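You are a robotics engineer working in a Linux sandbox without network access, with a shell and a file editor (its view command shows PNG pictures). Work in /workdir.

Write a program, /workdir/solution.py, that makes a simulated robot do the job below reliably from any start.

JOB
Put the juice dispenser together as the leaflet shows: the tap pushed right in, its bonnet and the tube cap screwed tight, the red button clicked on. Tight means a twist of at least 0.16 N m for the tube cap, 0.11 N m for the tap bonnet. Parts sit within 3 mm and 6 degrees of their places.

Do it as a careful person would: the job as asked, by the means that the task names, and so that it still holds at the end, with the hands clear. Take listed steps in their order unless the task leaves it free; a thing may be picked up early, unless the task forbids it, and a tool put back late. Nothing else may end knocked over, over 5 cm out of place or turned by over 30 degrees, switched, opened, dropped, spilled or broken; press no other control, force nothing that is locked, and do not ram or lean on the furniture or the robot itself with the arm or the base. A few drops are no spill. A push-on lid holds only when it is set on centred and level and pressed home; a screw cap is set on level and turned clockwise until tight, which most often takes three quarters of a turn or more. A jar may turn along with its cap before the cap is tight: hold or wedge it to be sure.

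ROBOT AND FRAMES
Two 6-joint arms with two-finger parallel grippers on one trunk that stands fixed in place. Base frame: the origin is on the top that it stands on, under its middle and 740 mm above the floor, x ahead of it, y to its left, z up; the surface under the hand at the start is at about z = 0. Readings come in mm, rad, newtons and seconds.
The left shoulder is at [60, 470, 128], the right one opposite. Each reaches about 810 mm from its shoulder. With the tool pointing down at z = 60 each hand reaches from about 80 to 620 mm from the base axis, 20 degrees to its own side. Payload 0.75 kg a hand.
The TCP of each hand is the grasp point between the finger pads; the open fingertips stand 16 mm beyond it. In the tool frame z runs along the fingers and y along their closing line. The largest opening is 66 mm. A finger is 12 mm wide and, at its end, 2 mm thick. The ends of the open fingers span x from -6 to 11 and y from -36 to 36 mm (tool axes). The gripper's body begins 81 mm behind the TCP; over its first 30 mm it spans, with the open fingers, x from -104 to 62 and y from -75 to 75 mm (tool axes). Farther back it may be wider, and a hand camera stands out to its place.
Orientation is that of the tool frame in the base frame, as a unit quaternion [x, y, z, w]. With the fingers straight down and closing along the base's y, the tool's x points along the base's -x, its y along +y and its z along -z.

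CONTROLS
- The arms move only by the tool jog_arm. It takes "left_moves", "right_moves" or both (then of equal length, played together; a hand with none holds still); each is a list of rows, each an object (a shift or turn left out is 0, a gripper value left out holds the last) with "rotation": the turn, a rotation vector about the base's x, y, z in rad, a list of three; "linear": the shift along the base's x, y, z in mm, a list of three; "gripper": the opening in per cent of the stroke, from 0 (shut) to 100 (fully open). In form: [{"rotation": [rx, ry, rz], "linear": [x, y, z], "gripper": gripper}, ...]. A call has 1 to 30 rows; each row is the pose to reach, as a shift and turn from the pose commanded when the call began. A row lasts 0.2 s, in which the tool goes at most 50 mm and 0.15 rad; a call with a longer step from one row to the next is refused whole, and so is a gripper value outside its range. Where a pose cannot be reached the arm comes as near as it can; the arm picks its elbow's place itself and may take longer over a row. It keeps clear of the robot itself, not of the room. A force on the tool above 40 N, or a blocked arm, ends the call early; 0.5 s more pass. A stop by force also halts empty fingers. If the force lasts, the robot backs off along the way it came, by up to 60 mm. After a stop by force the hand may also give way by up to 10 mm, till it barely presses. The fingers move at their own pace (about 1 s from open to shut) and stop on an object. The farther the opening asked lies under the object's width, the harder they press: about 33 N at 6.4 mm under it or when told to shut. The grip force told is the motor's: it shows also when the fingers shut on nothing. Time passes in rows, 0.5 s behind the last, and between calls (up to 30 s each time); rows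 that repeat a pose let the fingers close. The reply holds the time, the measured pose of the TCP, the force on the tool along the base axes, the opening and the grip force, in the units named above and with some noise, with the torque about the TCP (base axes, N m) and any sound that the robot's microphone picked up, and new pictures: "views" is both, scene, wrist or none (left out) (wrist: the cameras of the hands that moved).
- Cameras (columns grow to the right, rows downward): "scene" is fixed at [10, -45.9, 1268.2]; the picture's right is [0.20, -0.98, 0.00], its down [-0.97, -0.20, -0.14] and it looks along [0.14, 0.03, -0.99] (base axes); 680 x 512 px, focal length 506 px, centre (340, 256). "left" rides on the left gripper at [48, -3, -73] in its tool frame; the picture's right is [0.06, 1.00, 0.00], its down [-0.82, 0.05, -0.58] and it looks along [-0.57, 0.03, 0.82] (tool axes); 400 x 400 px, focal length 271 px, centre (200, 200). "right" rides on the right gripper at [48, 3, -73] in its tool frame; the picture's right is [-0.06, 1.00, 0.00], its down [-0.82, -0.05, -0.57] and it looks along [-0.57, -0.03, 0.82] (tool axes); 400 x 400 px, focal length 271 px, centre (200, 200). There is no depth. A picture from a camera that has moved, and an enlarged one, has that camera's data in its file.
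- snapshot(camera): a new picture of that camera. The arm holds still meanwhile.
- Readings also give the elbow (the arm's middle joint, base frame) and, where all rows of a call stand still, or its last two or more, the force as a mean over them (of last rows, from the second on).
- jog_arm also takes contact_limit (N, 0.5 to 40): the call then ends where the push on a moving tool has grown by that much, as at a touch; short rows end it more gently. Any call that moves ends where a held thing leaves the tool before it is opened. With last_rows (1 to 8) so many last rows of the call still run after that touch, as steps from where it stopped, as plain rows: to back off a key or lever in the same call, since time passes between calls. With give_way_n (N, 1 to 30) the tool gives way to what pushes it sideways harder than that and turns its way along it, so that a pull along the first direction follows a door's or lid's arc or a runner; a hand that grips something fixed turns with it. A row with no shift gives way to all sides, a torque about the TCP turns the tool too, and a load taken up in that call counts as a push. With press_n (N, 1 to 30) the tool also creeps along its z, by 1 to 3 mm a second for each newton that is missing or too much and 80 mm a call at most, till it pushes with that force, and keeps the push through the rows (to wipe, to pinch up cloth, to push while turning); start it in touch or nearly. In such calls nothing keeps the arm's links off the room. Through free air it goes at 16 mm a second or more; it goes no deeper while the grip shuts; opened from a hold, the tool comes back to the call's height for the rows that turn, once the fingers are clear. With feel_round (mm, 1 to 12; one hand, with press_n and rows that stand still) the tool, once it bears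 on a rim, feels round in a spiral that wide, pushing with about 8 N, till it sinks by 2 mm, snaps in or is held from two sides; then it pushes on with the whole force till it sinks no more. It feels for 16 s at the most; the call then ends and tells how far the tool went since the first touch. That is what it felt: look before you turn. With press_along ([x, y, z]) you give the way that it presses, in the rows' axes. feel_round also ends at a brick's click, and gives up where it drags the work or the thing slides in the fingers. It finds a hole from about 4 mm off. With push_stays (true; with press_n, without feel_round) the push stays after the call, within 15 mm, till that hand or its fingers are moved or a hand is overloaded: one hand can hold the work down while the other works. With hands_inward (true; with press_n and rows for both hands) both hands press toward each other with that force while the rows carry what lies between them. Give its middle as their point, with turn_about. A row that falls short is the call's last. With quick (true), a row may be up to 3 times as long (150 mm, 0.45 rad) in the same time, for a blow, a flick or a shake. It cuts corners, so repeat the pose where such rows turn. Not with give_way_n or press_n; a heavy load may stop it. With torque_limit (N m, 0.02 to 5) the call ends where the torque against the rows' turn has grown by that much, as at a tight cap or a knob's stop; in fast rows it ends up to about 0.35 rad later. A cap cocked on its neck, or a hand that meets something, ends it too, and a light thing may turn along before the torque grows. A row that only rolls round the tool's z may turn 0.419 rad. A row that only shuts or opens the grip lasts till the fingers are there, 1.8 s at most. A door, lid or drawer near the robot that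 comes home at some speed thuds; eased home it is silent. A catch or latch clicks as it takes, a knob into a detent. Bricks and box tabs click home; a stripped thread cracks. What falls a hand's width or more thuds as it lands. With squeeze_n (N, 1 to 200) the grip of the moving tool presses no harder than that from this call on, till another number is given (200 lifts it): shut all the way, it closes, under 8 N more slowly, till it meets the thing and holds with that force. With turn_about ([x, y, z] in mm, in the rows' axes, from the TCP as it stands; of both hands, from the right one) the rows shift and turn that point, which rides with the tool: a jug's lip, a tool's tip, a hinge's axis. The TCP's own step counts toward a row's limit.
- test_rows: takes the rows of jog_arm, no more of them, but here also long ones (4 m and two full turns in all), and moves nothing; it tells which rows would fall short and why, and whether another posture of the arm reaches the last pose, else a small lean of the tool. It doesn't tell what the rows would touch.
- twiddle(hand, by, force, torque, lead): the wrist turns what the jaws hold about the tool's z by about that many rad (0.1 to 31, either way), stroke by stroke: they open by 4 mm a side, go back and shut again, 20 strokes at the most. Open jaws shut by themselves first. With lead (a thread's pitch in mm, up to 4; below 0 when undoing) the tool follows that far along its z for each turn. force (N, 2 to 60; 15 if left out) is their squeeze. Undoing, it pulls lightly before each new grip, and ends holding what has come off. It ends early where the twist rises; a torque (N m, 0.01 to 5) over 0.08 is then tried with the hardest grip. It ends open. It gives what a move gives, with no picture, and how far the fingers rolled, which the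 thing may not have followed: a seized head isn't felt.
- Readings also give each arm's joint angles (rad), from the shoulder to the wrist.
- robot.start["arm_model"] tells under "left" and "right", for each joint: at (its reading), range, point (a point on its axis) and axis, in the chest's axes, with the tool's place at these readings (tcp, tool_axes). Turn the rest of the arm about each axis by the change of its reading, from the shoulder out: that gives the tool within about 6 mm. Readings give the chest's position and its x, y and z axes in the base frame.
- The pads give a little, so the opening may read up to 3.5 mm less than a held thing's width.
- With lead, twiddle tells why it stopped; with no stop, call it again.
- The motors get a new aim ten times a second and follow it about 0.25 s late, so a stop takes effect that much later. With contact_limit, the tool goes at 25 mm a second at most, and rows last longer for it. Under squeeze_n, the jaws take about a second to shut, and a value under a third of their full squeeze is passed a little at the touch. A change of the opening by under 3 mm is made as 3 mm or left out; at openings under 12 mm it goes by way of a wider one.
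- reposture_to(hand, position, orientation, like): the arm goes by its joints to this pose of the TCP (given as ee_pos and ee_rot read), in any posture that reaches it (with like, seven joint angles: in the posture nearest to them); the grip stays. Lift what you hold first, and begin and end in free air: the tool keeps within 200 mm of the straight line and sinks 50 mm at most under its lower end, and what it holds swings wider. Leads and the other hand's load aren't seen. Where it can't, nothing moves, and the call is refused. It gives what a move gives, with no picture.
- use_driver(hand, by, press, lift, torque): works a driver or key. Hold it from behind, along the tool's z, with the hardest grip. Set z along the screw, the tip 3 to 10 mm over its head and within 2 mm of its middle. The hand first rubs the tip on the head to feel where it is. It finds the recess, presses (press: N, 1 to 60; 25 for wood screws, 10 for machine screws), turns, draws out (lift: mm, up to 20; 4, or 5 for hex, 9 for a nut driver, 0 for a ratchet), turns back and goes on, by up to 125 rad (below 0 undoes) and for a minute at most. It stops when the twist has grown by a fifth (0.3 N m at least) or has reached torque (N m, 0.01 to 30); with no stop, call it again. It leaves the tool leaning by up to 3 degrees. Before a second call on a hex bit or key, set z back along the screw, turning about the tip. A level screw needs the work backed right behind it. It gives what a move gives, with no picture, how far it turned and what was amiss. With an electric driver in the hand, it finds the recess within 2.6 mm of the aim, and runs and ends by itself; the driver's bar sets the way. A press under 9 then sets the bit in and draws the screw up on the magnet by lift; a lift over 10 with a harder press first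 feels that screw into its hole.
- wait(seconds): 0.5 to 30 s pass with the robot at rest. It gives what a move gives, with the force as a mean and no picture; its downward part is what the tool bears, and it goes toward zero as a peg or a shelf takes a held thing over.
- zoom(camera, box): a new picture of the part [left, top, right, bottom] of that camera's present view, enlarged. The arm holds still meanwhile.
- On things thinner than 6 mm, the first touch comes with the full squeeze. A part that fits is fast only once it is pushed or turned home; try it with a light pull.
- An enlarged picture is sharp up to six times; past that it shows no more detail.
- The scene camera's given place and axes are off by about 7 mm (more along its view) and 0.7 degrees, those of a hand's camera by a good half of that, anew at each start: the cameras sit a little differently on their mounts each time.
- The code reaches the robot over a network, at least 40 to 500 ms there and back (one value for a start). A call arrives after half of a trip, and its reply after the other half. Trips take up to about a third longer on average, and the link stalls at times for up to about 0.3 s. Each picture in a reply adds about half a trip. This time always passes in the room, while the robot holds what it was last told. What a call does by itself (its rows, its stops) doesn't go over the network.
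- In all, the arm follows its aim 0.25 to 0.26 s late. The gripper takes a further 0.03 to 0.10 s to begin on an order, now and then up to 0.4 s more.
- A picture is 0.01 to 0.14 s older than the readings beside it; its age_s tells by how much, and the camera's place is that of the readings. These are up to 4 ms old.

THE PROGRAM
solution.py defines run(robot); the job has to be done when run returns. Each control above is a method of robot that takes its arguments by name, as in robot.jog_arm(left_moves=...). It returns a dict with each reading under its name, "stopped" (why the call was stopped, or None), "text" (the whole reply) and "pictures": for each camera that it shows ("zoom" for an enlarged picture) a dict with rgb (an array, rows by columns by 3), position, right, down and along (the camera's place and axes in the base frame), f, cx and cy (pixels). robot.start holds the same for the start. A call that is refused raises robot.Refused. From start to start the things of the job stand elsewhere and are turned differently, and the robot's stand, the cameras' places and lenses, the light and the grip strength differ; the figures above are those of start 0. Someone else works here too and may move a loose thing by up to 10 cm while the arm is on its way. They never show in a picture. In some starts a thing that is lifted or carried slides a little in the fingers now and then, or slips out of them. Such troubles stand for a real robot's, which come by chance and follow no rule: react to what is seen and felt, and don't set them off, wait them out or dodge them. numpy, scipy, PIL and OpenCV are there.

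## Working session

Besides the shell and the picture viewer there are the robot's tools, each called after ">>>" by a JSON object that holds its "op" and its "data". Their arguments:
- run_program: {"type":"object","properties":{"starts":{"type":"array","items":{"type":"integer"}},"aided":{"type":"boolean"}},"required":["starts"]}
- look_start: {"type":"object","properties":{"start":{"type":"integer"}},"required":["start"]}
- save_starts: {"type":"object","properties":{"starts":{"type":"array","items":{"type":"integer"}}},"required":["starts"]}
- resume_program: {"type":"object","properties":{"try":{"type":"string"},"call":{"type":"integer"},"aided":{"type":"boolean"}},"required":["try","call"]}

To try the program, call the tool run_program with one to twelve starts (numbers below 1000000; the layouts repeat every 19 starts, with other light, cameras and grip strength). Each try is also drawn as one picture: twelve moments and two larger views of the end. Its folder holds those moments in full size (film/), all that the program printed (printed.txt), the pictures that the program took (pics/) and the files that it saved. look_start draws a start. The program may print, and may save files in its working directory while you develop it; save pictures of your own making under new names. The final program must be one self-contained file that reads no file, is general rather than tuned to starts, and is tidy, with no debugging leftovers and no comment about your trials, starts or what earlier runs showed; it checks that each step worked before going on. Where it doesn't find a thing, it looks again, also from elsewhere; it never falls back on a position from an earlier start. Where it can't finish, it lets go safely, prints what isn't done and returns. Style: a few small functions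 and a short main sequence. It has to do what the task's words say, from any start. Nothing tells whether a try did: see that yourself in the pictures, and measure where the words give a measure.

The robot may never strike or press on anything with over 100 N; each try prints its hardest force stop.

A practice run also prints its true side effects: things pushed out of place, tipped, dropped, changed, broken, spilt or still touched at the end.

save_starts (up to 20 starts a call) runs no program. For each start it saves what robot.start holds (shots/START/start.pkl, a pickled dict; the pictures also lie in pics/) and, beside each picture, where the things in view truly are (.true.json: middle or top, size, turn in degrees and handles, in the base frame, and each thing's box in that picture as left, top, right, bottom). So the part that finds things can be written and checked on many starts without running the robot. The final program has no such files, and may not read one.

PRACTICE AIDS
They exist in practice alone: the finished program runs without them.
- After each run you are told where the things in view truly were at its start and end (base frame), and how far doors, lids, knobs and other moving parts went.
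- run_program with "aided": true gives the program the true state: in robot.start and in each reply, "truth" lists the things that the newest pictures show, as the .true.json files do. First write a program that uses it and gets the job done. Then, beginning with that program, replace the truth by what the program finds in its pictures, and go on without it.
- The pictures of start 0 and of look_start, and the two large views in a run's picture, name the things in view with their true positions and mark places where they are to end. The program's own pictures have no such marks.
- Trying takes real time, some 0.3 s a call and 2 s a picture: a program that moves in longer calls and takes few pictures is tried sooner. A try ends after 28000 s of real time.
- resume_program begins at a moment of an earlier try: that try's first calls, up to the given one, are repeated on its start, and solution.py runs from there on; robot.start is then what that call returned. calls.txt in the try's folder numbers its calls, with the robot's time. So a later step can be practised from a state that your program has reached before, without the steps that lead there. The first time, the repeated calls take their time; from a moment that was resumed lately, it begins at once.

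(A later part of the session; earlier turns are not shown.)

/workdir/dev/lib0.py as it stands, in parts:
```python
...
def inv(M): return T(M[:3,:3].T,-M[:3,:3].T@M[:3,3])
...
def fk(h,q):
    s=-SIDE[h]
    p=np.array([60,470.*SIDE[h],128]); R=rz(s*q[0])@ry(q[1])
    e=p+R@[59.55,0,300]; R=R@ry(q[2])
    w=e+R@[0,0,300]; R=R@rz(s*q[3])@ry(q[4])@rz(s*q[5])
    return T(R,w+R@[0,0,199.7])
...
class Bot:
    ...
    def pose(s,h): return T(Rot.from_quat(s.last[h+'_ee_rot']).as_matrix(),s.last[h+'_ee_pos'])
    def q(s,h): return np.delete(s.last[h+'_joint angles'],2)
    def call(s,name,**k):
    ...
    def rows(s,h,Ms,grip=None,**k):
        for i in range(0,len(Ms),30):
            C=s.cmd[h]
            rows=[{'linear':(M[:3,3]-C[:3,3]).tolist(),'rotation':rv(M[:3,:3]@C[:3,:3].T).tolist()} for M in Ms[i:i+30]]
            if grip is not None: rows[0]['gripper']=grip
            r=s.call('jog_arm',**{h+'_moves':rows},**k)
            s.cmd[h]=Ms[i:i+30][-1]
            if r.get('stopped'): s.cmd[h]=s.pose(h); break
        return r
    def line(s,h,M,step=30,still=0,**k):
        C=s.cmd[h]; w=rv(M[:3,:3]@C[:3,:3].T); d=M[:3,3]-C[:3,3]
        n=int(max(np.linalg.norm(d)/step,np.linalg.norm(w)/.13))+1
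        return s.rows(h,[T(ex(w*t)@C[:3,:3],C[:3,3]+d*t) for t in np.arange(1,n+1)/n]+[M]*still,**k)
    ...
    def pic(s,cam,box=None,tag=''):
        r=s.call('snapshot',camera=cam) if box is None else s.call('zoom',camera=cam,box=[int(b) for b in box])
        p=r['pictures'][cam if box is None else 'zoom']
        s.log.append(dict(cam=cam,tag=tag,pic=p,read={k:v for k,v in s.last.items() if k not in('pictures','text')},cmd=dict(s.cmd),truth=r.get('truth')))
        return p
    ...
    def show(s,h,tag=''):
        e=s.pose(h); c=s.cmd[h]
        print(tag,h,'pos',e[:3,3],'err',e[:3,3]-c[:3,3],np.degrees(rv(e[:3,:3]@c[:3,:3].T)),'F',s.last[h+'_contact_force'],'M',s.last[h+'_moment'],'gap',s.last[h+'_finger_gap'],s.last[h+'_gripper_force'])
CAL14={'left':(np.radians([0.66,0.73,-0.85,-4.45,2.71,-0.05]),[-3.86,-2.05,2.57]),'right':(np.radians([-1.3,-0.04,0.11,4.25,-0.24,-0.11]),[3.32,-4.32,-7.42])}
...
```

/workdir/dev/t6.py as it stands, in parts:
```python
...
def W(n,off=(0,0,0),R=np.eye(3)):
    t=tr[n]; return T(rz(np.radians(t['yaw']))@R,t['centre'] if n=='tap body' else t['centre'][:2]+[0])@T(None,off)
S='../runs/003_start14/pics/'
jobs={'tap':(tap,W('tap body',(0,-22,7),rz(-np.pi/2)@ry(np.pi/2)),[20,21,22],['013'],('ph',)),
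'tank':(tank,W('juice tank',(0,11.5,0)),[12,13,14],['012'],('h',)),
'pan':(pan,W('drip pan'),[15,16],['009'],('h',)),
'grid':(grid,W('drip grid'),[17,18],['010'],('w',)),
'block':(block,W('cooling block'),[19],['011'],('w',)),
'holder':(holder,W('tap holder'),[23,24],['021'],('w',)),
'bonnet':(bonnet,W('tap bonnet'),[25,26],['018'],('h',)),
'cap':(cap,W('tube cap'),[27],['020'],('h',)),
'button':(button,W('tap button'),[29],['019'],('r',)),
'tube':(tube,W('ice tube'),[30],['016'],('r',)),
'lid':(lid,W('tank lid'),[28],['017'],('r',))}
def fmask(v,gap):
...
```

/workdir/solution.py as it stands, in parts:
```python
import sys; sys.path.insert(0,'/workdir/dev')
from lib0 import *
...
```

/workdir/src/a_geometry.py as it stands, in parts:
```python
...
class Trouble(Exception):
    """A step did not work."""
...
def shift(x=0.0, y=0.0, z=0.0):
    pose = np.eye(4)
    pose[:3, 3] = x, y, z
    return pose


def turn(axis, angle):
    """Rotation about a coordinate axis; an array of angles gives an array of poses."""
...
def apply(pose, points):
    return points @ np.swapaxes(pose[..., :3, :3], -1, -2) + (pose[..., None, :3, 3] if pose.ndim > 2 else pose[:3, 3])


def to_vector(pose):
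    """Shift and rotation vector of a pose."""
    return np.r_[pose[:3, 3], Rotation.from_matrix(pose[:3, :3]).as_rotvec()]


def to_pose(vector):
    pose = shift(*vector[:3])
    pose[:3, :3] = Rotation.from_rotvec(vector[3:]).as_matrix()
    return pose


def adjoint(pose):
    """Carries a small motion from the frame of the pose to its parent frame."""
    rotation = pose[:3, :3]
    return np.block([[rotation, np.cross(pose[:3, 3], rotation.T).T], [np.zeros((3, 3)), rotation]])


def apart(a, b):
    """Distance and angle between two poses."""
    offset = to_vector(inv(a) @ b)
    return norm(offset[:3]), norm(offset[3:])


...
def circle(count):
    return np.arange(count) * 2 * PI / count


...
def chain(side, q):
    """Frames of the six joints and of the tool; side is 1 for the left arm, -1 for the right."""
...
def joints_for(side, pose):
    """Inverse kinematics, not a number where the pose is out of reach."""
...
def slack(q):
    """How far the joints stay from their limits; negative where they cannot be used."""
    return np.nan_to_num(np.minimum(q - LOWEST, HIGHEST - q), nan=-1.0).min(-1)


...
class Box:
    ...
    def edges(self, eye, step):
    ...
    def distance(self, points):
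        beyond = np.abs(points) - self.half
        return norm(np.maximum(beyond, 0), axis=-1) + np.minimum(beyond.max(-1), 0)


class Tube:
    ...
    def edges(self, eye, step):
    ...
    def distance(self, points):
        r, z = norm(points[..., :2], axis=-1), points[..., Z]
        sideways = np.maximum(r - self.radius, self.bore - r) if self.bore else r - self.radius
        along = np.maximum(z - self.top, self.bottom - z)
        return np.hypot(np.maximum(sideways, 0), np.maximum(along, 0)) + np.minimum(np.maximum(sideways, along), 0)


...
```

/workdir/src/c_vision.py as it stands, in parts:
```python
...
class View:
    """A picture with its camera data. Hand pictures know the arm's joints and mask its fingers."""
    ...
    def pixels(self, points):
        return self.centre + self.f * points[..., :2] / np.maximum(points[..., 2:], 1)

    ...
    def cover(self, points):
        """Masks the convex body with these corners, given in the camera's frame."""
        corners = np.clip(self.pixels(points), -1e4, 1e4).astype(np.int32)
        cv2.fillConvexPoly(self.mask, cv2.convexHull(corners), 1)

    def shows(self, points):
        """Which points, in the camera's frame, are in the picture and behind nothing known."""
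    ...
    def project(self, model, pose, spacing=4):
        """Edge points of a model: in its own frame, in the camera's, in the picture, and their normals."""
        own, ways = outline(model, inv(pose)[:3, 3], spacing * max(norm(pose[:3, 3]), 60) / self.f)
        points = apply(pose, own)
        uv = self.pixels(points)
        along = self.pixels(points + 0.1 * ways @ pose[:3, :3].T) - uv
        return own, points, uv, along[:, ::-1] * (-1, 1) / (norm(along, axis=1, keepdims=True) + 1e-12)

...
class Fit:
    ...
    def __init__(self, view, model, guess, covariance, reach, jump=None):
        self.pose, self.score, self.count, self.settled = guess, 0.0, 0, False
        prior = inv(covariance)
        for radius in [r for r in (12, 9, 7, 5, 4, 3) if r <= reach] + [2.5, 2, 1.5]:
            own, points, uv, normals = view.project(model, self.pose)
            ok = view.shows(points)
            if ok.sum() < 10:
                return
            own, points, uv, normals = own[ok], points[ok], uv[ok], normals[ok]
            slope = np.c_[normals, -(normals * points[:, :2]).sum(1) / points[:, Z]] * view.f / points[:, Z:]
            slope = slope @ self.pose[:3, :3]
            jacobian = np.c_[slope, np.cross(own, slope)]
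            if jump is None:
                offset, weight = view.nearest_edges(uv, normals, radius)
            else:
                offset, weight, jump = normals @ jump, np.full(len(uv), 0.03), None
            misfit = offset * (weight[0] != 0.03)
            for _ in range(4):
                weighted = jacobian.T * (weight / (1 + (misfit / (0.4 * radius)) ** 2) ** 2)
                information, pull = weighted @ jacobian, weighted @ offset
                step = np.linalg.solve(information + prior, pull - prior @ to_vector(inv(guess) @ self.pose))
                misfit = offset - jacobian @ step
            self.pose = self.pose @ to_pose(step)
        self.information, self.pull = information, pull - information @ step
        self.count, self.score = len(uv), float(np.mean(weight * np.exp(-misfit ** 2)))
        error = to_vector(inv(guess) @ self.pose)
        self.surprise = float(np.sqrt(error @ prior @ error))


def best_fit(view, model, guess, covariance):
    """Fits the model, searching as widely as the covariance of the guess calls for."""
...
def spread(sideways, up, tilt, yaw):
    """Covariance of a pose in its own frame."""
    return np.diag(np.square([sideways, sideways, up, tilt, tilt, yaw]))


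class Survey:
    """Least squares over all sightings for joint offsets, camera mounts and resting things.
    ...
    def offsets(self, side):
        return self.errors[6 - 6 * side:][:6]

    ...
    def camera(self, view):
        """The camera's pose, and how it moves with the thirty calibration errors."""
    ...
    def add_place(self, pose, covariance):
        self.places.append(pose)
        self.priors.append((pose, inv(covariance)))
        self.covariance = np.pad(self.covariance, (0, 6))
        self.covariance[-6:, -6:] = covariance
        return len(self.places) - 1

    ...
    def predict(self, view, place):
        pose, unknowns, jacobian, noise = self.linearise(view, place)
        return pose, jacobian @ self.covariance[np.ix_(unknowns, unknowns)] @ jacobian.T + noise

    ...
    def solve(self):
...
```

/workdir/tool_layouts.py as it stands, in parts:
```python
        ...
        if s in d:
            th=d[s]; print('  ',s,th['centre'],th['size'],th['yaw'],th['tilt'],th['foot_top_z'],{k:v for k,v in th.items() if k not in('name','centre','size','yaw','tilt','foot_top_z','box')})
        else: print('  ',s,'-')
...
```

```bash
cd /workdir/src
cat > d_robot.py <<'E'


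# ---------------------------------------------------------------- the arms

FULL_GAP = 66.0
# Cross-sections of a finger: z, lowest x, highest x, inner and outer face beyond the half gap.
FINGER = np.array([(16, -3, 9, 0, 2), (8, -6, 12, 0.5, 5), (0, -8, 14, 1, 8), (-10, -12, 16, 2, 11), (-20, -15, 19, 2.5, 15),
                   (-30, -19, 23, 3, 20), (-40, -23, 27, 4, 25), (-52, -28, 35, 5, 28), (-62, -28, 33, 6, 28),
                   (-72, -20, 25, 6, 28)])
# Spheres (x, y, z, radius) that stand for the gripper's body and its cameras.
GRIPPER = np.array([(x, y, z, 10) for x in (-10, 14) for y in range(-68, 69, 17) for z in (-88, -98)]
                   + [(35, 0, -90, 8), (52, 0, -87, 13), (-50, 0, -128, 15), (-8, 0, -122, 36), (-8, 0, -160, 38), (0, 0, -200, 42)]
                   + [(x, y, z, 19) for x, z in ((-97, -119), (-80, -124)) for y in (-12, 12)], float)
# Half the dead band that friction leaves between each joint's command and its reading.
DEAD_BAND = np.radians([0.1, 0.65, 0.55, 0.1, 0.2, 0.1])


def finger_corners(gap, side, grow=0.0):
    """Corners of one finger in the tool frame, four for each cross-section."""
    return np.array([[(x, side * (gap / 2 + y), z + grow) for x in (x0 - grow, x1 + grow) for y in (y0 - grow, y1 + grow)]
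                     for z, x0, x1, y0, y1 in FINGER])


class Arm:
    """One arm. Its methods take true poses and make up for calibration errors and joint friction."""

    def __init__(self, cell, name, side):
        self.cell, self.name, self.side = cell, name, side
        self.held, self.grip = None, None
        self.read(cell.robot.start)
        self.command, self.sag = self.reading, np.zeros(6)

    def read(self, reply):
        self.reading = shift(*reply[self.name + '_ee_pos'])
        self.reading[:3, :3] = Rotation.from_quat(reply[self.name + '_ee_rot']).as_matrix()
        self.gap, self.force = reply[self.name + '_finger_gap'], np.array(reply[self.name + '_contact_force'])
        self.q = self.nearest(self.reading, np.delete(reply[self.name + '_joint angles'], 2))

    def nearest(self, pose, q):
        """The joints for a pose, if they lie close to the given ones."""
        exact = joints_for(self.side, pose)
        return exact if np.abs(exact - q).max() < 0.5 else q

    @property
    def joints(self):
        return self.q + self.cell.survey.offsets(self.side)

    @property
    def pose(self):
        return chain(self.side, self.joints)[-1]

    @property
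    def other(self):
        return next(arm for arm in self.cell.arms if arm is not self)

    def spheres(self, q, gap):
        """Centres and radii of spheres that fill the arm, for one posture or many."""
        frames = chain(self.side, q)
        fingers = np.concatenate([finger_corners(gap, side).reshape(-1, 3) for side in (-1, 1)])
        shoulder, elbow, wrist = (frames[j][..., None, :3, 3] for j in (1, 2, 4))
        share = np.linspace(0, 1, 7)[:, None]
        centres = [apply(frames[-1], np.r_[fingers, GRIPPER[:, :3]]),
                   elbow + share * (wrist - elbow), shoulder + share * (elbow - shoulder)]
        return np.concatenate(centres, -2), np.r_[np.zeros(len(fingers)), GRIPPER[:, 3], [38] * 7, [48] * 7]

    def rows(self, poses):
        base = self.command
        return [{'linear': (pose[:3, 3] - base[:3, 3]).tolist(), 'rotation': to_vector(pose @ inv(base))[3:].tolist()}
                for pose in poses]

    def jog(self, poses, gap=None, **options):
        """Commands poses as the motors read them; tells why the motion stopped early, if it did."""
        for first in range(0, len(poses), 30):
            batch = poses[first:first + 30]
            rows = self.rows(batch)
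            if gap is not None:
                rows[0]['gripper'] = float(np.clip(100 * gap / FULL_GAP, 0, 100))
            stopped = self.cell.call('jog_arm', **{self.name + '_moves': rows}, **options).get('stopped')
            self.command = batch[-1]
            if stopped or 'press_n' in options or 'give_way_n' in options:
                self.command = chain(self.side, self.q + self.sag)[-1]
            if stopped:
                return stopped

    def follow(self, path, pace=35, free=True, **options):
        """Goes through postures, leading each joint by its dead band; free means that nothing is touched."""
        start = anchor = self.q
        lead, way, poses = self.nearest(self.command, start) - start, np.zeros(6), []
        for goal in np.array(path) - self.cell.survey.offsets(self.side):
            goal = np.where(np.abs(goal - anchor) > 0.0008, goal, anchor)
            way = np.where(goal != anchor, np.sign(goal - anchor), way)
            lead = np.where(way != 0, self.sag + way * DEAD_BAND, lead)
            probe = chain(self.side, np.linspace(anchor, goal, 9))[-1]
            length, angle = np.max([apart(a, b) for a, b in zip(probe, probe[1:])], axis=0) * 8
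            count = int(max(length / pace, angle / min(0.1, pace / 150))) + 1
            poses += list(chain(self.side, np.linspace(anchor, goal, count + 1)[1:] + lead)[-1])
            anchor = goal
        stopped = self.jog(poses + poses[-1:], **options)
        if free and not stopped:
            lag = self.nearest(self.command, self.q) - self.q
            moved = (way != 0) & (np.abs(self.q - start) > 0.002)
            self.sag = np.where(moved, lag - way * DEAD_BAND, np.clip(self.sag, lag - DEAD_BAND, lag + DEAD_BAND))
        return stopped

    def glide(self, goal, pace=12, **options):
        """Moves the tool on a straight line."""
        start = self.pose
        length, angle = apart(start, goal)
        motion = to_vector(inv(start) @ goal)
        count = int(max(length / pace, angle / 0.08)) + 1
        path = joints_for(self.side, np.array([start @ to_pose(motion * (k + 1) / count) for k in range(count)]))
        if np.isnan(path).any() or np.abs(np.diff(np.r_[[self.joints], path], axis=0)).max() > 1:
            raise Trouble(f'the {self.name} arm cannot go straight to its goal')
        return self.follow(path, 1.3 * pace, **options)

    def settle(self, goal, tolerance=0.6, tries=5):
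        """Creeps up to a pose in free air."""
        for _ in range(tries):
            length, angle = apart(self.pose, goal)
            if length < tolerance and angle < tolerance / 100:
                break
            self.glide(goal)

    def set_gap(self, gap, **options):
        self.jog([self.command], gap, **options)


# ---------------------------------------------------------------- the workplace

class Thing:
    def __init__(self, name):
        self.name, self.model, self.pose, self.place = name, MODELS[name], None, None


class Cell:
    """The robot, what it knows about the things, and ways to look and to move among them."""

    def __init__(self, robot):
        self.robot, self.survey = robot, Survey()
        self.things = {name: Thing(name) for name in MODELS}
        self.things['pole'].pose = np.eye(4)
        self.arms = self.left, self.right = Arm(self, 'left', 1), Arm(self, 'right', -1)
        self.random = np.random.default_rng(0)

    def call(self, control, **arguments):
        self.reply = getattr(self.robot, control)(**arguments)
        for arm in self.arms:
            if arm.name + '_ee_pos' in self.reply:
                arm.read(self.reply)
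            if arm.held:
                arm.held.pose = arm.pose @ arm.grip
        return self.reply

    def expect(self, thing, pose, covariance):
        """Notes that a thing now rests about there."""
        thing.pose, thing.place = pose, self.survey.add_place(pose, covariance)

    def hand_view(self, arm):
        view = View(self.call('snapshot', camera=arm.name)['pictures'][arm.name], arm)
        into = inv(self.survey.mount(view))
        for side in -1, 1:
            corners = apply(into, finger_corners(arm.gap, side, 1.2))
            for a, b in zip(corners[:8], corners[1:]):
                view.cover(np.r_[a, b])
        return view

    def known(self, but=()):
        return [thing for thing in self.things.values() if thing.pose is not None and thing not in but]

    def match(self, view, thing, guess, covariance):
        into = inv(self.survey.camera(view)[0])
        view.blockers = [(other.model, into @ other.pose) for other in self.known(but=[thing])]
        return best_fit(view, thing.model, guess, covariance)

    def sight(self, view, thing, least=0.4):
        """Measures a resting thing in a view; tells whether it was there."""
        fit = self.match(view, thing, *self.survey.predict(view, thing.place))
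        if fit.score < least or fit.surprise > 6:
            return False
        self.survey.add(view, thing.place, fit)
        self.survey.solve()
        thing.pose = self.survey.camera(view)[0] @ fit.pose
        return True

    def sight_held(self, view, least=0.35):
        """Measures how the held thing sits in the fingers; tells whether it was there."""
        arm, mount = view.arm, self.survey.mount(view)
        carry = adjoint(inv(arm.grip))
        play = carry @ np.diag(np.square([2, 1, 1.5, 0.03, 0.05, 0.02])) @ carry.T
        fit = self.match(view, arm.held, inv(mount) @ arm.grip, play)
        if fit.score < least:
            return False
        arm.grip = mount @ fit.pose
        arm.held.pose = arm.pose @ arm.grip
        return True

    def clearance(self, arm, q, gap=None, but=(), load=None):
        """The least distance from the arm, and from a load (thing, grip), to everything else."""
        centres, radii = arm.spheres(q, arm.gap if gap is None else gap)
        room = np.min(centres[..., Z] - radii + 15 * (radii == 0), axis=-1)
        if load:
            points = apply(load[1], surface_points(load[0].name))
            centres = np.concatenate([centres, apply(chain(arm.side, q)[-1], points)], -2)
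            radii, but = np.r_[radii, np.zeros(len(points))], [*but, load[0]]
            room = np.minimum(room, np.min(centres[..., -len(points):, Z], axis=-1))
        for thing in self.known(but):
            near = norm(centres[..., :2] - thing.pose[:2, 3], axis=-1) - radii < EXTENT[thing.name] + 40
            if near.any():
                gaps = np.full(near.shape, 40.0)
                gaps[near] = distance(thing.model, thing.pose, centres[near]) - np.broadcast_to(radii, near.shape)[near]
                room = np.minimum(room, gaps.min(-1))
        others, sizes = arm.other.spheres(arm.other.joints, arm.other.gap)
        between = norm(centres[..., ::2, None, :] - others[::3], axis=-1) - radii[::2, None] - sizes[::3]
        return np.minimum(room, between.min((-1, -2)) - 15)

    def route(self, arm, goal, gap):
        """Postures that lead to the goal clear of everything: directly, or else by raised detours."""
        start, load = arm.joints, arm.held and (arm.held, arm.grip)
        margins = np.minimum(self.clearance(arm, np.array([start, goal]), gap, load=load) - 2, 22)

        def clear(a, b):
            path = np.linspace(a, b, int(np.abs(b - a).max() / 0.04) + 2)
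            tips = chain(arm.side, path)[-1][:, :3, 3]
            needed = np.min([margin + 0.25 * norm(tips - chain(arm.side, end)[-1][:3, 3], axis=1)
                             for margin, end in zip(margins, (start, goal))], axis=0)
            return (self.clearance(arm, path, gap, load=load) > np.minimum(needed, 22)).all()

        def raised(q, scatter):
            back, fold = self.random.uniform((0, -0.4), (0.9, 0.6))
            q = q + (0, -back, fold, 0, back - fold, 0) + scatter * self.random.normal(size=6)
            return np.clip(q, LOWEST, HIGHEST)

        if clear(start, goal):
            return [goal]
        for scatter in 0.02, 0.05, 0.15, 0.3, 0.5:
            detours = [[raised(start, scatter), raised(goal, scatter)] for _ in range(25)]
            detours += [[raised(start + (goal - start) * self.random.random(), scatter)] for _ in range(25)]
            detours.sort(key=lambda via: norm(np.diff([start, *via, goal], axis=0)[:, :5], axis=1).sum())
            for via in detours:
                if all(clear(a, b) for a, b in zip([start, *via], [*via, goal])):
                    return [*via, goal]
        raise Trouble(f'the {arm.name} arm finds no free way')

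    def travel(self, arm, goal, gap=None):
        """Takes the arm to a posture, or to a pose, through free air."""
        q = goal if goal.ndim == 1 else joints_for(arm.side, goal)
        if slack(q) < -0.1:
            raise Trouble(f'the {arm.name} arm cannot reach its goal')
        stopped = arm.follow(self.route(arm, q, max(arm.gap, gap or 0)), 25 if arm.held else 35, gap=gap)
        if stopped:
            raise Trouble(f'the {arm.name} arm was stopped: {stopped}')


def surface_points(name):
    """Points that outline a thing's solid shapes."""
    return np.vstack([apply(s.place, s.edges(np.array([1e3, 0, 0]), 12)[0]) for s in MODELS[name] if s.solid and s.drawn]
                     or [MODELS[name][1].edges(None, 12)[0]])


EXTENT = {name: norm(surface_points(name)[:, :2], axis=1).max() for name in MODELS}
E
cat > /workdir/dev/build.py <<'E'
import glob
open('/workdir/dev/sol.py','w').write(''.join(open(f).read() for f in sorted(glob.glob('/workdir/src/*.py'))))
E
cat > /workdir/dev/dbg.py <<'E'
import sys,pickle,time,os; sys.path.insert(0,'/workdir/dev')
import numpy as np, cv2, sol
from sol import *
np.set_printoptions(precision=1,suppress=True,linewidth=200)
NAMES={'dispenser stand':'stand','drip pan':'pan','drip grid':'grid','cooling block':'block','juice tank':'tank','tap body':'tap','valve plunger':'plunger','ice tube':'tube','tank lid':'lid','tap bonnet':'bonnet','tap button':'button','tube cap':'cap','tap holder':'holder','leaflet':'leaflet'}
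class S: calls=0; n=0; truth={}; log=None; t0=time.time(); cell=None
def log(*a):
    if S.log is None: S.log=open('log.txt','a')
    print(*a,file=S.log,flush=True)
def tpose(t):
    n=NAMES[t['name']]; M=shift(*t['centre'])@turn(Z,np.radians(t['yaw']))
    if n=='tap': return M@(turn(Z,-PI/2)@turn(Y,PI/2) if t['tilt']>45 else np.eye(4))@shift(0,-22,4.3)
    M[2,3]=t['foot_top_z'][0] if t['tilt']<1 else t['centre'][2]-t['size'][2]/2
    return M@shift(y={'stand':44.3,'tank':11.3}.get(n,0))
def note(reply):
    for t in reply.get('truth') or []:
        if t['name'] in NAMES: S.truth[NAMES[t['name']]]=t
def vec(M):
    v=to_vector(M); return np.r_[v[:3],np.degrees(v[3:])]
def overlay(view,model,pose,text='',scale=1.5):
    im=cv2.resize(((view.rgb/255.)**.7*255).astype(np.uint8),None,fx=scale,fy=scale,interpolation=cv2.INTER_CUBIC)
    own,pts,uv,n=view.project(model,pose,5)
    for u,v in (uv[view.shows(pts)]+.5)*scale-.5: cv2.circle(im,(int(round(u*8)),int(round(v*8))),7,(0,255,0),-1,cv2.LINE_AA,3)
    cv2.putText(im,text,(3,16),0,.55,(255,0,255),1,cv2.LINE_AA); return im
def dump(im,name=''):
    os.makedirs('fit',exist_ok=True); cv2.imwrite('fit/%03d_%s.jpg'%(S.n,name),im[...,::-1],[1,88]); S.n+=1
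def wrap(cls,name,after):
    f=getattr(cls,name)
    def g(*a,**k):
        r=f(*a,**k); after(r,*a,**k); return r
    setattr(cls,name,g)
def on_call(r,cell,control,**k):
    S.calls+=1; note(r); S.cell=cell
    if r.get('stopped') or control not in('jog_arm','snapshot','zoom') or set(k)&{'press_n','give_way_n'} or 'ound' in r['text']:
        log('  #%d t=%.0f'%(S.calls,r.get('time_s',0)),control,{a:b for a,b in k.items() if 'moves' not in a},'STOP:',r.get('stopped'),'|',' / '.join(l for l in r['text'].split('\n') if not l.startswith(('left_','right_','chest','time_s','truth','pictures')))[:400])
wrap(Cell,'call',on_call)
def on_match(fit,cell,view,thing,guess,cov):
    W=cell.survey.camera(view)[0]@fit.pose; e=''
    if thing.name in S.truth and view.arm: e='vs truth %s'%vec(inv(tpose(S.truth[thing.name]))@W)
    log('  fit %d %s %s score %.2f n %d surprise %.1f moved'%(S.n,view.arm.name if view.arm else 'scene',thing.name,fit.score,fit.count,getattr(fit,'surprise',-1)),vec(inv(guess)@fit.pose),e)
    dump(overlay(view,thing.model,fit.pose,'%d %s %.2f'%(S.n,thing.name,fit.score),1.5 if view.arm else 1),thing.name)
wrap(Cell,'match',on_match)
def state(arm,tag='',goal=None):
    log(tag,arm.name,'at',arm.pose[:3,3],'' if goal is None else 'err %s'%np.r_[arm.pose[:3,3]-goal[:3,3],vec(arm.pose@inv(goal))[3:]],'F',arm.force,'M',S.cell.reply.get(arm.name+'_moment'),'gap',arm.gap)
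def truth(cell,*names):
    cell.call('snapshot',camera='scene')
    for n in names:
        t=S.truth[n]; log('  TRUTH',n,t['centre'],'yaw',t['yaw'],'tilt',t['tilt'],t['foot_top_z'],'in stand',vec(inv(tpose(S.truth['stand']))@tpose(t)))
def shot(cell,cam,point=None,size=120,tag='shot'):
    p=cell.call('snapshot',camera=cam)['pictures'][cam] if cam!='scene' or point is None else cell.robot.start['pictures'].get('scene') or cell.scene0
    if point is not None:
        v=View(p); X_=apply(inv(v.mount),np.array(point,float)); u=v.pixels(X_); W,H=v.size; hh=min(H/2,max(H/12,size/2*v.f/X_[2])); hw=hh*W/H
        u=np.clip(u,(hw,hh),(W-hw,H-hh)); p=cell.call('zoom',camera=cam,box=[int(x) for x in(u[0]-hw,u[1]-hh,u[0]+hw,u[1]+hh)])['pictures']['zoom']
    im=((p['rgb']/255.)**.7*255).astype(np.uint8); im=cv2.resize(im,None,fx=1.5,fy=1.5,interpolation=cv2.INTER_CUBIC) if cam!='scene' else im
    cv2.putText(im,'%d %s'%(S.n,tag),(3,16),0,.55,(255,0,255),1,cv2.LINE_AA); dump(im,tag)
def checkpoint(cell,name):
    robot,cell.robot=cell.robot,None
    sv=cell.survey; keep=[]
    for v,_,_ in sv.sightings: keep.append((v,dict(v.__dict__))); 
    for v,_ in keep: v.rgb=v.image=v.maps=v.mask=None; v.blockers=[]
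    reply,cell.reply=cell.reply,None
    pickle.dump((cell,S.calls,S.truth),open(name+'.pkl','wb')); cell.robot=robot; cell.reply=reply
    for v,d in keep[::-1]: v.__dict__.update(d)
    log('CHECKPOINT',name,'call',S.calls); print('checkpoint',name,S.calls)
def restore(robot,path):
    cell,S.calls,S.truth=pickle.load(open('/workdir/runs/'+path+'.pkl','rb')); cell.robot=robot; cell.reply=robot.start; S.cell=cell
    for t in cell.things.values(): t.model=MODELS[t.name]
    return cell
def from_truth(cell,start):
    import json
    cell.scene0=cell.robot.start['pictures']['scene']
    for s in('scene','left','right'):
        for t in json.load(open(f'/workdir/shots/{start%19}/pics/000_{s}.true.json'))['things']:
            if t['name'] in NAMES: S.truth[NAMES[t['name']]]=t
    note(cell.robot.start); rng=np.random.default_rng(1)
    for n,t in S.truth.items():
        M=shift(*rng.normal(0,3,2))@tpose(t); c=adjoint(inv(M)@shift(*M[:3,3]))
        cell.expect(cell.things[n],M,c@spread(8,0.3,0.003,0.06)@c.T)
E
cat > /workdir/dev/fits.py <<'E'
import sys,glob,cv2,numpy as np
run,idx=sys.argv[1],eval(sys.argv[2]); cols=int(sys.argv[3]) if len(sys.argv)>3 else 3; size=int(sys.argv[4]) if len(sys.argv)>4 else 500
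run=sorted(glob.glob('/workdir/runs/*'+run+'*'))[-1]
ims=[]
for i in idx:
    f=glob.glob(run+'/fit/%03d_*'%i)
    if not f: continue
    im=cv2.imread(f[0]); h,w=im.shape[:2]; im=im[:,(w-h)//2:(w+h)//2] if w>h and len(sys.argv)<6 else im
    im=cv2.resize(im,(size*im.shape[1]//im.shape[0],size),interpolation=cv2.INTER_AREA); cv2.putText(im,f[0].split('/')[-1][:-4],(3,size-6),0,.5,(0,255,255),1,cv2.LINE_AA); ims.append(im)
w=max(i.shape[1] for i in ims); ims=[np.pad(i,((0,0),(0,w-i.shape[1]),(0,0))) for i in ims]; cols=min(cols,len(ims))
while len(ims)%cols: ims.append(ims[0]*0)
cv2.imwrite('/workdir/pics/a.png',np.vstack([np.hstack(ims[i:i+cols]) for i in range(0,len(ims),cols)]))
E
cd /workdir/dev; python3 build.py; python3 -c "
from sol import *
print(EXTENT)
import lib0
q=np.array([.5,.2,1.4,.3,1.2,-.4])
for h,s in(('left',1),('right',-1)): print(abs(chain(s,q)[-1]-lib0.fk(h,q)).max(), joints_for(s,chain(s,q)[-1]), joints_for(s,chain(s,np.array([q,q]))[-1]).shape)
"
```

```text
{'stand': np.float64(178.3740171661781), 'pan': np.float64(50.26688770950515), 'grid': np.float64(46.14108798023731), 'block': np.float64(55.13846207503434), 'tank': np.float64(88.24794615173771), 'tap': np.float64(36.1564655352262), 'plunger': np.float64(6.1), 'bonnet': np.float64(16.3), 'button': np.float64(11.0), 'tube': np.float64(20.0), 'cap': np.float64(24.300000000000004), 'lid': np.float64(67.00000000000001), 'holder': np.float64(68.00735254367721), 'leaflet': np.float64(231.11090411315516), 'pole': np.float64(50.00000000000001)}
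0.0 [ 0.5  0.2  1.4  0.3  1.2 -0.4] (2, 6)
0.0 [ 0.5  0.2  1.4  0.3  1.2 -0.4] (2, 6)
```

```bash
cd /workdir/src
cat > e_handling.py <<'E'


# ---------------------------------------------------------------- looking with a hand

HAND_CAMERA = np.array([48, 0, -73.0])
FREE_SIGHT = np.array([-np.sin(0.36), 0, np.cos(0.36)])


def viewpoints(cell, arm, point, distances, room, count=400):
    """Free postures in which the hand's camera sees the point ahead of the fingers."""
    rnd = cell.random
    poses = turn(Z, rnd.uniform(-PI, PI, count)) @ turn(Y, rnd.uniform(0, 0.8, count)) @ turn(Z, rnd.uniform(-PI, PI, count))
    poses = poses @ turn(Y, PI)
    poses[:, :3, 3] = point - np.einsum('nij,nj->ni', poses[:, :3, :3],
                                        HAND_CAMERA + rnd.uniform(*distances, (count, 1)) * FREE_SIGHT)
    q = joints_for(arm.side, poses[(poses[:, 2, :3] @ FREE_SIGHT) < -0.7])
    q = q[(slack(q) > 0.05) & (np.abs(q[:, 3]) < 1.3)]
    return q[cell.clearance(arm, q, FULL_GAP) > room] if len(q) else q


def sight_all(cell, view, first):
    """Measures one thing, and then the others that show well."""
    if not cell.sight(view, first):
        return False
    into = inv(cell.survey.camera(view)[0])
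    for thing in cell.known(but=[first]):
        if thing.name in ('stand', 'block', 'grid', 'holder', 'cap', 'tank') and thing.place is not None:
            if view.shows(apply(into @ thing.pose, surface_points(thing.name))).mean() > 0.7:
                cell.sight(view, thing, 0.5)
    return True


def calibrate(cell, arm):
    """Looks at the stand from very different postures."""
    stand = cell.things['stand']
    choices = viewpoints(cell, arm, apply(stand.pose, np.array([0, -20, 100])), (260, 380), 39, 1500)
    weights, chosen = np.array([2, 2, 2, 1.5, 1.5, 0.8]), [choices[norm(choices - arm.joints, axis=1).argmin()]]
    for _ in range(5):
        chosen.append(choices[norm((choices[:, None] - chosen) * weights, axis=2).min(1).argmax()])
    seen = 0
    while chosen:
        cell.travel(arm, chosen.pop(int(norm(np.array(chosen) - arm.joints, axis=1).argmin())), FULL_GAP)
        seen += sight_all(cell, cell.hand_view(arm), stand)
    if seen < 3:
        raise Trouble(f'the {arm.name} hand does not see the stand')


# ---------------------------------------------------------------- grasps

def from_above(z, tilts, x=2.0):
    """Tool poses that close along y on a point at this height, leaning by the given angles."""
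    return np.array([shift(z=z) @ turn(Y, PI + tilt) @ shift(-x, 0, -10) for tilt in tilts])


TILTS = np.radians([0, 8, -8, 16, -16, 24, -24, 32, -32, 40, -40])
HALVES, ROUND = circle(2), circle(36)
# For each part: its width in the fingers, its grasps, and the turns that leave it the same.
GRASPS = {
    'pan': (56, from_above(11.5, TILTS[:7]), HALVES),
    'grid': (46, from_above(20.5, TILTS[:7]), HALVES),
    'block': (56, from_above(14, TILTS), HALVES),
    'tank': (3, np.concatenate([turn(Z, a) @ shift(y=r) @ from_above(102, TILTS) for a in circle(24) for r in (-63.5, 63.5)]), [0]),
    'tap': (19, np.array([shift(y=20.5) @ turn(Y, PI / 2) @ turn(Z, a) @ shift(-3, 0, -10) for a in (PI / 2, -PI / 2)]), [0]),
    'plunger': (7, from_above(43, TILTS), ROUND),
    'bonnet': (32.6, from_above(9, TILTS, 0), ROUND),
    'button': (22, from_above(9, TILTS), ROUND),
    'tube': (40, from_above(104, TILTS), ROUND),
    'cap': (48.6, from_above(9, TILTS, 0), ROUND),
    'lid': (25.4, from_above(39.5, TILTS), ROUND),
}


def opening(thing):
    return min(FULL_GAP, GRASPS[thing.name][0] + 22)


def effort(cell, arm, poses, offsets, gap, but):
    """How awkward it is to be at each pose and at these offsets from it; infinite where it cannot be."""
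    ways = np.stack([poses] + [offset @ poses for offset in offsets], 1)
    q = joints_for(arm.side, ways)
    free = slack(q).min(1)
    free[np.abs(q[:, 1:] - q[:, :1]).max((1, 2)) > 1] = -1
    cost, ok = np.full(len(poses), np.inf), free > 0
    if ok.any():
        room = cell.clearance(arm, q[ok], gap, but).min(1)
        cost[ok] = (np.where(room > 0, 0.08 * np.maximum(15 - room, 0), np.inf)
                    + 4 * np.maximum(0.35 - free[ok], 0) + 0.1 * np.abs(q[ok, 0, 5]))
    return cost


def best_turn(cell, arm, thing, pose, grasps, offsets, gap):
    """For each grasp the least effort with the thing at this pose, and the tool pose that gives it."""
    poses = (pose @ turn(Z, GRASPS[thing.name][2]))[None] @ grasps[:, None]
    cost = effort(cell, arm, poses.reshape(-1, 4, 4), offsets, gap, [thing]).reshape(poses.shape[:2])
    return cost.min(1), poses[np.arange(len(grasps)), cost.argmin(1)]


def plan_grasp(cell, arm, thing, goal, away):
    """The effort and the grasp with which the arm best takes the thing from where it is to the goal."""
    width, grasps, _ = GRASPS[thing.name]
    fetch, poses = best_turn(cell, arm, thing, thing.pose, grasps, [shift(z=30), shift(z=60)], opening(thing))
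    bring, _ = best_turn(cell, arm, thing, goal, grasps, [shift(*away / 2), shift(*away)], width + 4)
    cost = fetch + bring + 3 * np.arccos(-poses[:, Z, Z].clip(-1, 1))
    return cost.min(), inv(thing.pose) @ poses[cost.argmin()]


def pick(cell, arm, thing, grasp):
    """Closes in on the thing by sight, grips it and lifts it; tells whether it is in the hand."""
    cell.travel(arm, shift(z=60) @ thing.pose @ grasp, opening(thing))
    for height in 25, 0:
        if not cell.sight(cell.hand_view(arm), thing):
            return False
        arm.glide(shift(z=height + 5) @ thing.pose @ grasp)
        arm.settle(shift(z=height) @ thing.pose @ grasp, 1.5 if height else 0.8)
    before = arm.pose
    arm.set_gap(0)
    arm.held, arm.grip, thing.place = thing, inv(before) @ thing.pose, None
    arm.glide(shift(z=40) @ arm.pose)
    return cell.sight_held(cell.hand_view(arm))
E
cd ../dev; python3 build.py
cat > /workdir/solution.py <<'E'
import sys; sys.path.insert(0,'/workdir/dev')
from dbg import *
def run(robot):
    c=Cell(robot); from_truth(c,16); T=c.things
    for arm in c.arms:
        home=arm.joints
        calibrate(c,arm); c.travel(arm,np.array([0,-.5,1.9,0,1.5,0]))
        log('CAL',np.degrees(c.survey.offsets(arm.side)),c.survey.errors[12-6*arm.side:][:3],np.degrees(c.survey.errors[12-6*arm.side:][3:6]))
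    log('sd',np.sqrt(np.diag(c.survey.covariance))[:24]*np.tile([57.3]*6+[1]*3+[57.3]*3,2))
    checkpoint(c,'cal')
    arm=c.left
    goal=T['stand'].pose@shift(0,-121,7)
    cost,g=plan_grasp(c,arm,T['pan'],goal,np.array([0,0,40.])); log(cost,vec(g))
    log(pick(c,arm,T['pan'],g)); state(arm,'picked'); log('grip',vec(arm.grip@g))
    checkpoint(c,'pan')
E
```

```text
(no output)
```

>>> {"op": "run_program", "data": {"starts": [16], "aided": true}}

```text
start 16: the program crashed; ended at 84 s after 29 calls; force stops 0; side effects: none; picture: runs/010_start16/film.png
truly, at the start (base frame, mm): dispenser stand middle [215.0, -18.0, 74.0], turned -103.0 degrees; drip pan middle [481.0, 12.0, 8.0], turned -77.0 degrees; drip grid middle [195.0, 154.0, 11.0], turned 150.0 degrees; cooling block middle [174.0, 347.0, 11.0], turned -171.0 degrees; juice tank middle [375.0, 314.0, 60.0], turned -27.0 degrees; tap body middle [367.0, -488.0, 12.0], turned 29.0 degrees; valve plunger middle [135.0, -342.0, 35.0], turned -112.0 degrees; ice tube middle [467.0, -103.0, 60.0], turned -118.0 degrees; tank lid middle [360.0, -320.0, 24.0], turned -101.0 degrees; tap bonnet middle [168.0, -184.0, 8.0], turned 80.0 degrees; tap button middle [185.0, -425.0, 8.0], turned -87.0 degrees; tube cap middle [336.0, -194.0, 8.0], turned -1.0 degrees; tap holder middle [167.0, -317.0, 14.0], turned -112.0 degrees; leaflet middle [565.0, -388.0, 133.0], turned -90.0 degrees
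truly, at the end (base frame, mm): dispenser stand middle [215.0, -18.0, 74.0], turned -103.0 degrees; drip pan middle [481.0, 12.0, 8.0], turned -77.0 degrees; drip grid middle [195.0, 154.0, 11.0], turned 150.0 degrees; cooling block middle [174.0, 347.0, 11.0], turned -171.0 degrees; juice tank middle [375.0, 314.0, 60.0], turned -27.0 degrees; tap body middle [367.0, -488.0, 12.0], turned 29.0 degrees; valve plunger middle [135.0, -342.0, 35.0], turned -112.0 degrees; ice tube middle [467.0, -103.0, 60.0], turned -118.0 degrees; tank lid middle [360.0, -320.0, 24.0], turned -101.0 degrees; tap bonnet middle [168.0, -184.0, 8.0], turned 80.0 degrees; tap button middle [185.0, -425.0, 8.0], turned -87.0 degrees; tube cap middle [336.0, -194.0, 8.0], turned -1.0 degrees; tap holder middle [167.0, -317.0, 14.0], turned -112.0 degrees; leaflet middle [565.0, -388.0, 133.0], turned -90.0 degrees
checkpoint cal 29
Traceback (most recent call last):
  File "solution.py", line 14, in run
    log(pick(c,arm,T['pan'],g)); state(arm,'picked'); log('grip',vec(arm.grip@g))
        ~~~~^^^^^^^^^^^^^^^^^^
  File "/workdir/dev/sol.py", line 878, in pick
    cell.travel(arm, shift(z=60) @ thing.pose @ grasp, opening(thing))
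    ~~~~~~~~~~~^^^^^^^^^^^^^^^^^^^^^^^^^^^^^^^^^^^^^^^^^^^^^^^^^^^^^^^
  File "/workdir/dev/sol.py", line 757, in travel
    raise Trouble(f'the {arm.name} arm cannot reach its goal')
sol.Trouble: the left arm cannot reach its goal
```

```bash
cd /workdir; cat $(ls -d runs/* | tail -1)/log.txt | cut -c1-190
```

```text
  fit 0 left stand score 0.79 n 607 surprise 1.5 moved [-20.2   6.   -5.3   1.3   3.2   3.9] vs truth [-22.8   6.4  -5.3   1.3   3.2   3.9]
  fit 1 left stand score 0.77 n 581 surprise 3.7 moved [ 2.7 -3.7 -0.1 -1.8  0.1 -0.7] vs truth [ 2.4 -5.9 -0.1 -1.8  0.1  2.2]
  fit 2 left stand score 0.76 n 580 surprise 2.6 moved [ 0.4  5.8  1.5  0.6 -1.1  0.1] vs truth [ 3.2  6.5  1.5  0.6 -1.1  1.5]
  fit 3 left cap score 0.00 n 0 surprise -1.0 moved [ 0. -0.  0.  0.  0. -0.] vs truth [ 3.8  3.1  0.  -0.   0.  -0. ]
  fit 4 left stand score 0.76 n 567 surprise 1.2 moved [ 1.   0.9  0.2 -0.1 -0.4 -0. ] vs truth [ 4.6  3.   0.1 -0.1 -0.5  0.8]
  fit 5 left cap score 0.00 n 0 surprise -1.0 moved [-0.  0.  0.  0. -0. -0.] vs truth [ 3.8  3.1  0.   0.  -0.  -0. ]
  fit 6 left stand score 0.81 n 631 surprise 2.5 moved [-1.8  0.5  0.4  0.3  0.7  0.1] vs truth [1.9 2.9 0.4 0.3 0.6 0.8]
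  fit 7 left stand score 0.82 n 604 surprise 1.2 moved [ 0.1  0.1  0.1  0.1 -0.4 -0.1] vs truth [ 4.   2.6  0.   0.2 -0.4  0.5]
  fit 8 left cap score 0.00 n 0 surprise -1.0 moved [ 0.  0.  0.  0.  0. -0.] vs truth [ 3.8  3.1  0.   0.  -0.   0. ]
CAL [-0.3 -0.2 -0.2  2.6 -1.4 -1.9] [ 0.3  3.9 -0.7] [-0.  -0.7  0.7]
  fit 9 right stand score 0.77 n 576 surprise 1.0 moved [ -7.2 -14.7  -3.1  -1.1   0.9   0.8] vs truth [ -3.4 -12.3  -3.1  -1.    0.8   1.3]
  fit 10 right grid score 0.81 n 153 surprise 1.3 moved [ 0.4  7.6 -1.5  0.3  0.2  0.6] vs truth [-1.3  5.1 -1.5  0.3  0.2  0.6]
  fit 11 right stand score 0.75 n 504 surprise 2.5 moved [-5.   0.8  2.7  0.4  0.7 -0.2] vs truth [-1.7  3.2  2.7  0.5  0.7  0.2]
  fit 12 right grid score 0.78 n 131 surprise 0.5 moved [-0.7 -0.5 -0.2  0.   0.1  0. ] vs truth [-2.3  3.9 -0.2  0.1  0.1  0.6]
  fit 13 right stand score 0.77 n 600 surprise 2.3 moved [ 7.9  4.6 -2.5  0.7 -0.8 -1. ] vs truth [11.   7.1 -2.5  0.8 -0.8 -0.7]
  fit 14 right stand score 0.80 n 586 surprise 1.1 moved [-0.3  0.1 -0.   0.3 -0.  -0.1] vs truth [ 3.5  1.3  0.1  0.5 -0.  -0.1]
  fit 15 right cap score 0.89 n 27 surprise 0.8 moved [-3.2 -5.6 -0.1 -0.   0.  -0. ] vs truth [ 0.6 -2.5 -0.1 -0.   0.  -0. ]
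  fit 16 right stand score 0.72 n 558 surprise 2.5 moved [-3.5  2.   2.9 -0.2  0.8 -0.2] vs truth [ 0.1  3.4  3.   0.   0.8 -0.2]
  fit 17 right grid score 0.00 n 0 surprise -1.0 moved [-0.  0. -0.  0.  0.  0.] vs truth [-1.8  2.7 -0.1  0.   0.   0.3]
  fit 18 right stand score 0.78 n 564 surprise 0.9 moved [-0.5  0.2  0.9 -0.1  0.  -0. ] vs truth [ 2.3  2.1  1.   0.1  0.2 -0.1]
CAL [ 0.4  0.   0.1 -1.9 -0.2  0.8] [ 0.7  3.7 -3.1] [ 0.4 -0.5  0.2]
sd [0.1 0.2 0.3 0.1 0.2 0.4 0.7 0.8 0.9 0.1 0.2 0.3 0.2 0.2 0.2 0.1 0.1 0.4 0.8 1.  0.8 0.1 0.2 0.3]
CHECKPOINT cal call 29
inf [  2.    0.   21.5  -0.  180.    0. ]
```

```bash
cd /workdir/src; wc -l *
python3 - <<'E'
s=open('e_handling.py').read()
s=s.replace("""    'pan': (56, from_above(11.5, TILTS[:7]), HALVES),
    'grid': (46, from_above(20.5, TILTS[:7]), HALVES),
    'block': (56, from_above(14, TILTS), HALVES),""","""    'pan': (56, np.concatenate([shift(x) @ from_above(12.5, TILTS) for x in (0, 20, -20, 32, -32)]), HALVES),
    'grid': (46, np.concatenate([shift(x) @ from_above(20.5, TILTS) for x in (0, 20, -20, 30, -30)]), HALVES),
    'block': (56, np.concatenate([shift(x) @ from_above(15, TILTS) for x in (0, 5, -5)]), HALVES),""")
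s=s.replace("""    cost = fetch + bring + 3 * np.arccos(-poses[:, Z, Z].clip(-1, 1))
""","""    lean, slant = (np.arccos((-poses[:, Z, :3] @ way).clip(-1, 1)) for way in ((0, 0, 1), FREE_SIGHT))
    cost = fetch + bring + 2 * lean + slant + 0.01 * np.abs(grasps[:, X, 3])
""")
open('e_handling.py','w').write(s)
E
cd ../dev; python3 build.py
cat > /workdir/solution.py <<'E'
import sys; sys.path.insert(0,'/workdir/dev')
from dbg import *
def put(c,arm,thing,goal_of,target,away,gap):
    cost,poses=best_turn(c,arm,thing,goal_of(),inv(arm.grip)[None],[shift(*away/2),shift(*away)],arm.gap+4)
    spin=inv(goal_of())@poses[0]@arm.grip; log('put cost',cost)
    tool=lambda f: shift(*away*f)@goal_of()@spin@inv(arm.grip)
    c.travel(arm,tool(1))
    for f in (.4,.15):
        v=c.hand_view(arm); c.sight_held(v); c.sight(v,target)
        arm.glide(tool(f+.1)); arm.settle(tool(f)); state(arm,'hover',tool(f))
    v=c.hand_view(arm); c.sight_held(v); c.sight(v,target)
    arm.settle(tool(.1)); state(arm,'hover',tool(.1))
    arm.glide(tool(0),pace=3); state(arm,'down',tool(0))
    arm.glide(shift(z=-3)@tool(0),pace=3,free=False); state(arm,'down-3',tool(0))
    v=c.hand_view(arm); c.sight_held(v); c.sight(v,target); log('in place',vec(inv(goal_of()@spin)@thing.pose))
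    arm.set_gap(gap); arm.held=None; state(arm,'open',tool(0))
    c.expect(thing,goal_of()@spin,spread(2,1,.02,.02))
    arm.glide(shift(*away*1.3)@arm.pose)
    v=c.hand_view(arm); c.sight(v,target); c.sight(v,thing);  log('in place',vec(inv(goal_of()@spin)@thing.pose))
    truth(c,thing.name)
def run(robot):
    c=restore(robot,'010_start16/cal'); T=c.things
    arm=c.left
    for n,rel,h in(('pan',shift(0,-121,7),40),('grid',shift(0,-121,10),45),('block',shift(0,0,112),65)):
        goal=lambda: T['stand'].pose@rel; away=np.array([0,0,h*1.])
        t=time.time(); cost,g=plan_grasp(c,arm,T[n],goal(),away); log(n,cost,vec(g),time.time()-t)
        log(pick(c,arm,T[n],g)); state(arm,'picked'); log('grip',vec(arm.grip@g))
        put(c,arm,T[n],goal,T['stand'],away,GRASPS[n][0]+7)
        checkpoint(c,n)
E
```

```text
  241 a_geometry.py
   36 b_parts.py
  232 c_vision.py
  260 d_robot.py
  119 e_handling.py
  888 total
```

>>> {"op": "resume_program", "data": {"try": "runs/010_start16", "call": 29, "aided": true}}

```text
start 16: the program crashed; ended at 181 s after 59 calls; force stops 0; side effects: jd grid is still touched; picture: runs/011_start16/film.png
truly, at the start (base frame, mm): dispenser stand middle [215.0, -18.0, 74.0], turned -103.0 degrees; drip pan middle [481.0, 12.0, 8.0], turned -77.0 degrees; drip grid middle [195.0, 154.0, 11.0], turned 150.0 degrees; cooling block middle [174.0, 347.0, 11.0], turned -171.0 degrees; juice tank middle [375.0, 314.0, 60.0], turned -27.0 degrees; tap body middle [367.0, -488.0, 12.0], turned 29.0 degrees; valve plunger middle [135.0, -342.0, 35.0], turned -112.0 degrees; ice tube middle [467.0, -103.0, 60.0], turned -118.0 degrees; tank lid middle [360.0, -320.0, 24.0], turned -101.0 degrees; tap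 bonnet middle [168.0, -184.0, 8.0], turned 80.0 degrees; tap button middle [185.0, -425.0, 8.0], turned -87.0 degrees; tube cap middle [336.0, -194.0, 8.0], turned -1.0 degrees; tap holder middle [167.0, -317.0, 14.0], turned -112.0 degrees; leaflet middle [565.0, -388.0, 133.0], turned -90.0 degrees
truly, at the end (base frame, mm): dispenser stand middle [215.0, -18.0, 74.0], turned -103.0 degrees; drip pan middle [141.0, -1.0, 14.0], turned -103.0 degrees; drip grid middle [200.0, 146.0, 57.0], turned 150.0 degrees; cooling block middle [174.0, 347.0, 11.0], turned -171.0 degrees; juice tank middle [375.0, 314.0, 60.0], turned -27.0 degrees; tap body middle [367.0, -488.0, 12.0], turned 29.0 degrees; valve plunger middle [135.0, -342.0, 35.0], turned -112.0 degrees; ice tube middle [467.0, -103.0, 60.0], turned -118.0 degrees; tank lid middle [360.0, -320.0, 24.0], turned -101.0 degrees; tap bonnet middle [168.0, -184.0, 8.0], turned 80.0 degrees; tap button middle [185.0, -425.0, 8.0], turned -87.0 degrees; tube cap middle [336.0, -194.0, 8.0], turned -1.0 degrees; tap holder middle [167.0, -317.0, 14.0], turned -112.0 degrees; leaflet middle [565.0, -388.0, 133.0], turned -90.0 degrees
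checkpoint pan 76
Traceback (most recent call last):
  File "solution.py", line 28, in run
    put(c,arm,T[n],goal,T['stand'],away,GRASPS[n][0]+7)
    ~~~^^^^^^^^^^^^^^^^^^^^^^^^^^^^^^^^^^^^^^^^^^^^^^^^
  File "solution.py", line 7, in put
    c.travel(arm,tool(1))
    ~~~~~~~~^^^^^^^^^^^^^
  File "/workdir/dev/sol.py", line 757, in travel
    raise Trouble(f'the {arm.name} arm cannot reach its goal')
sol.Trouble: the left arm cannot reach its goal
```

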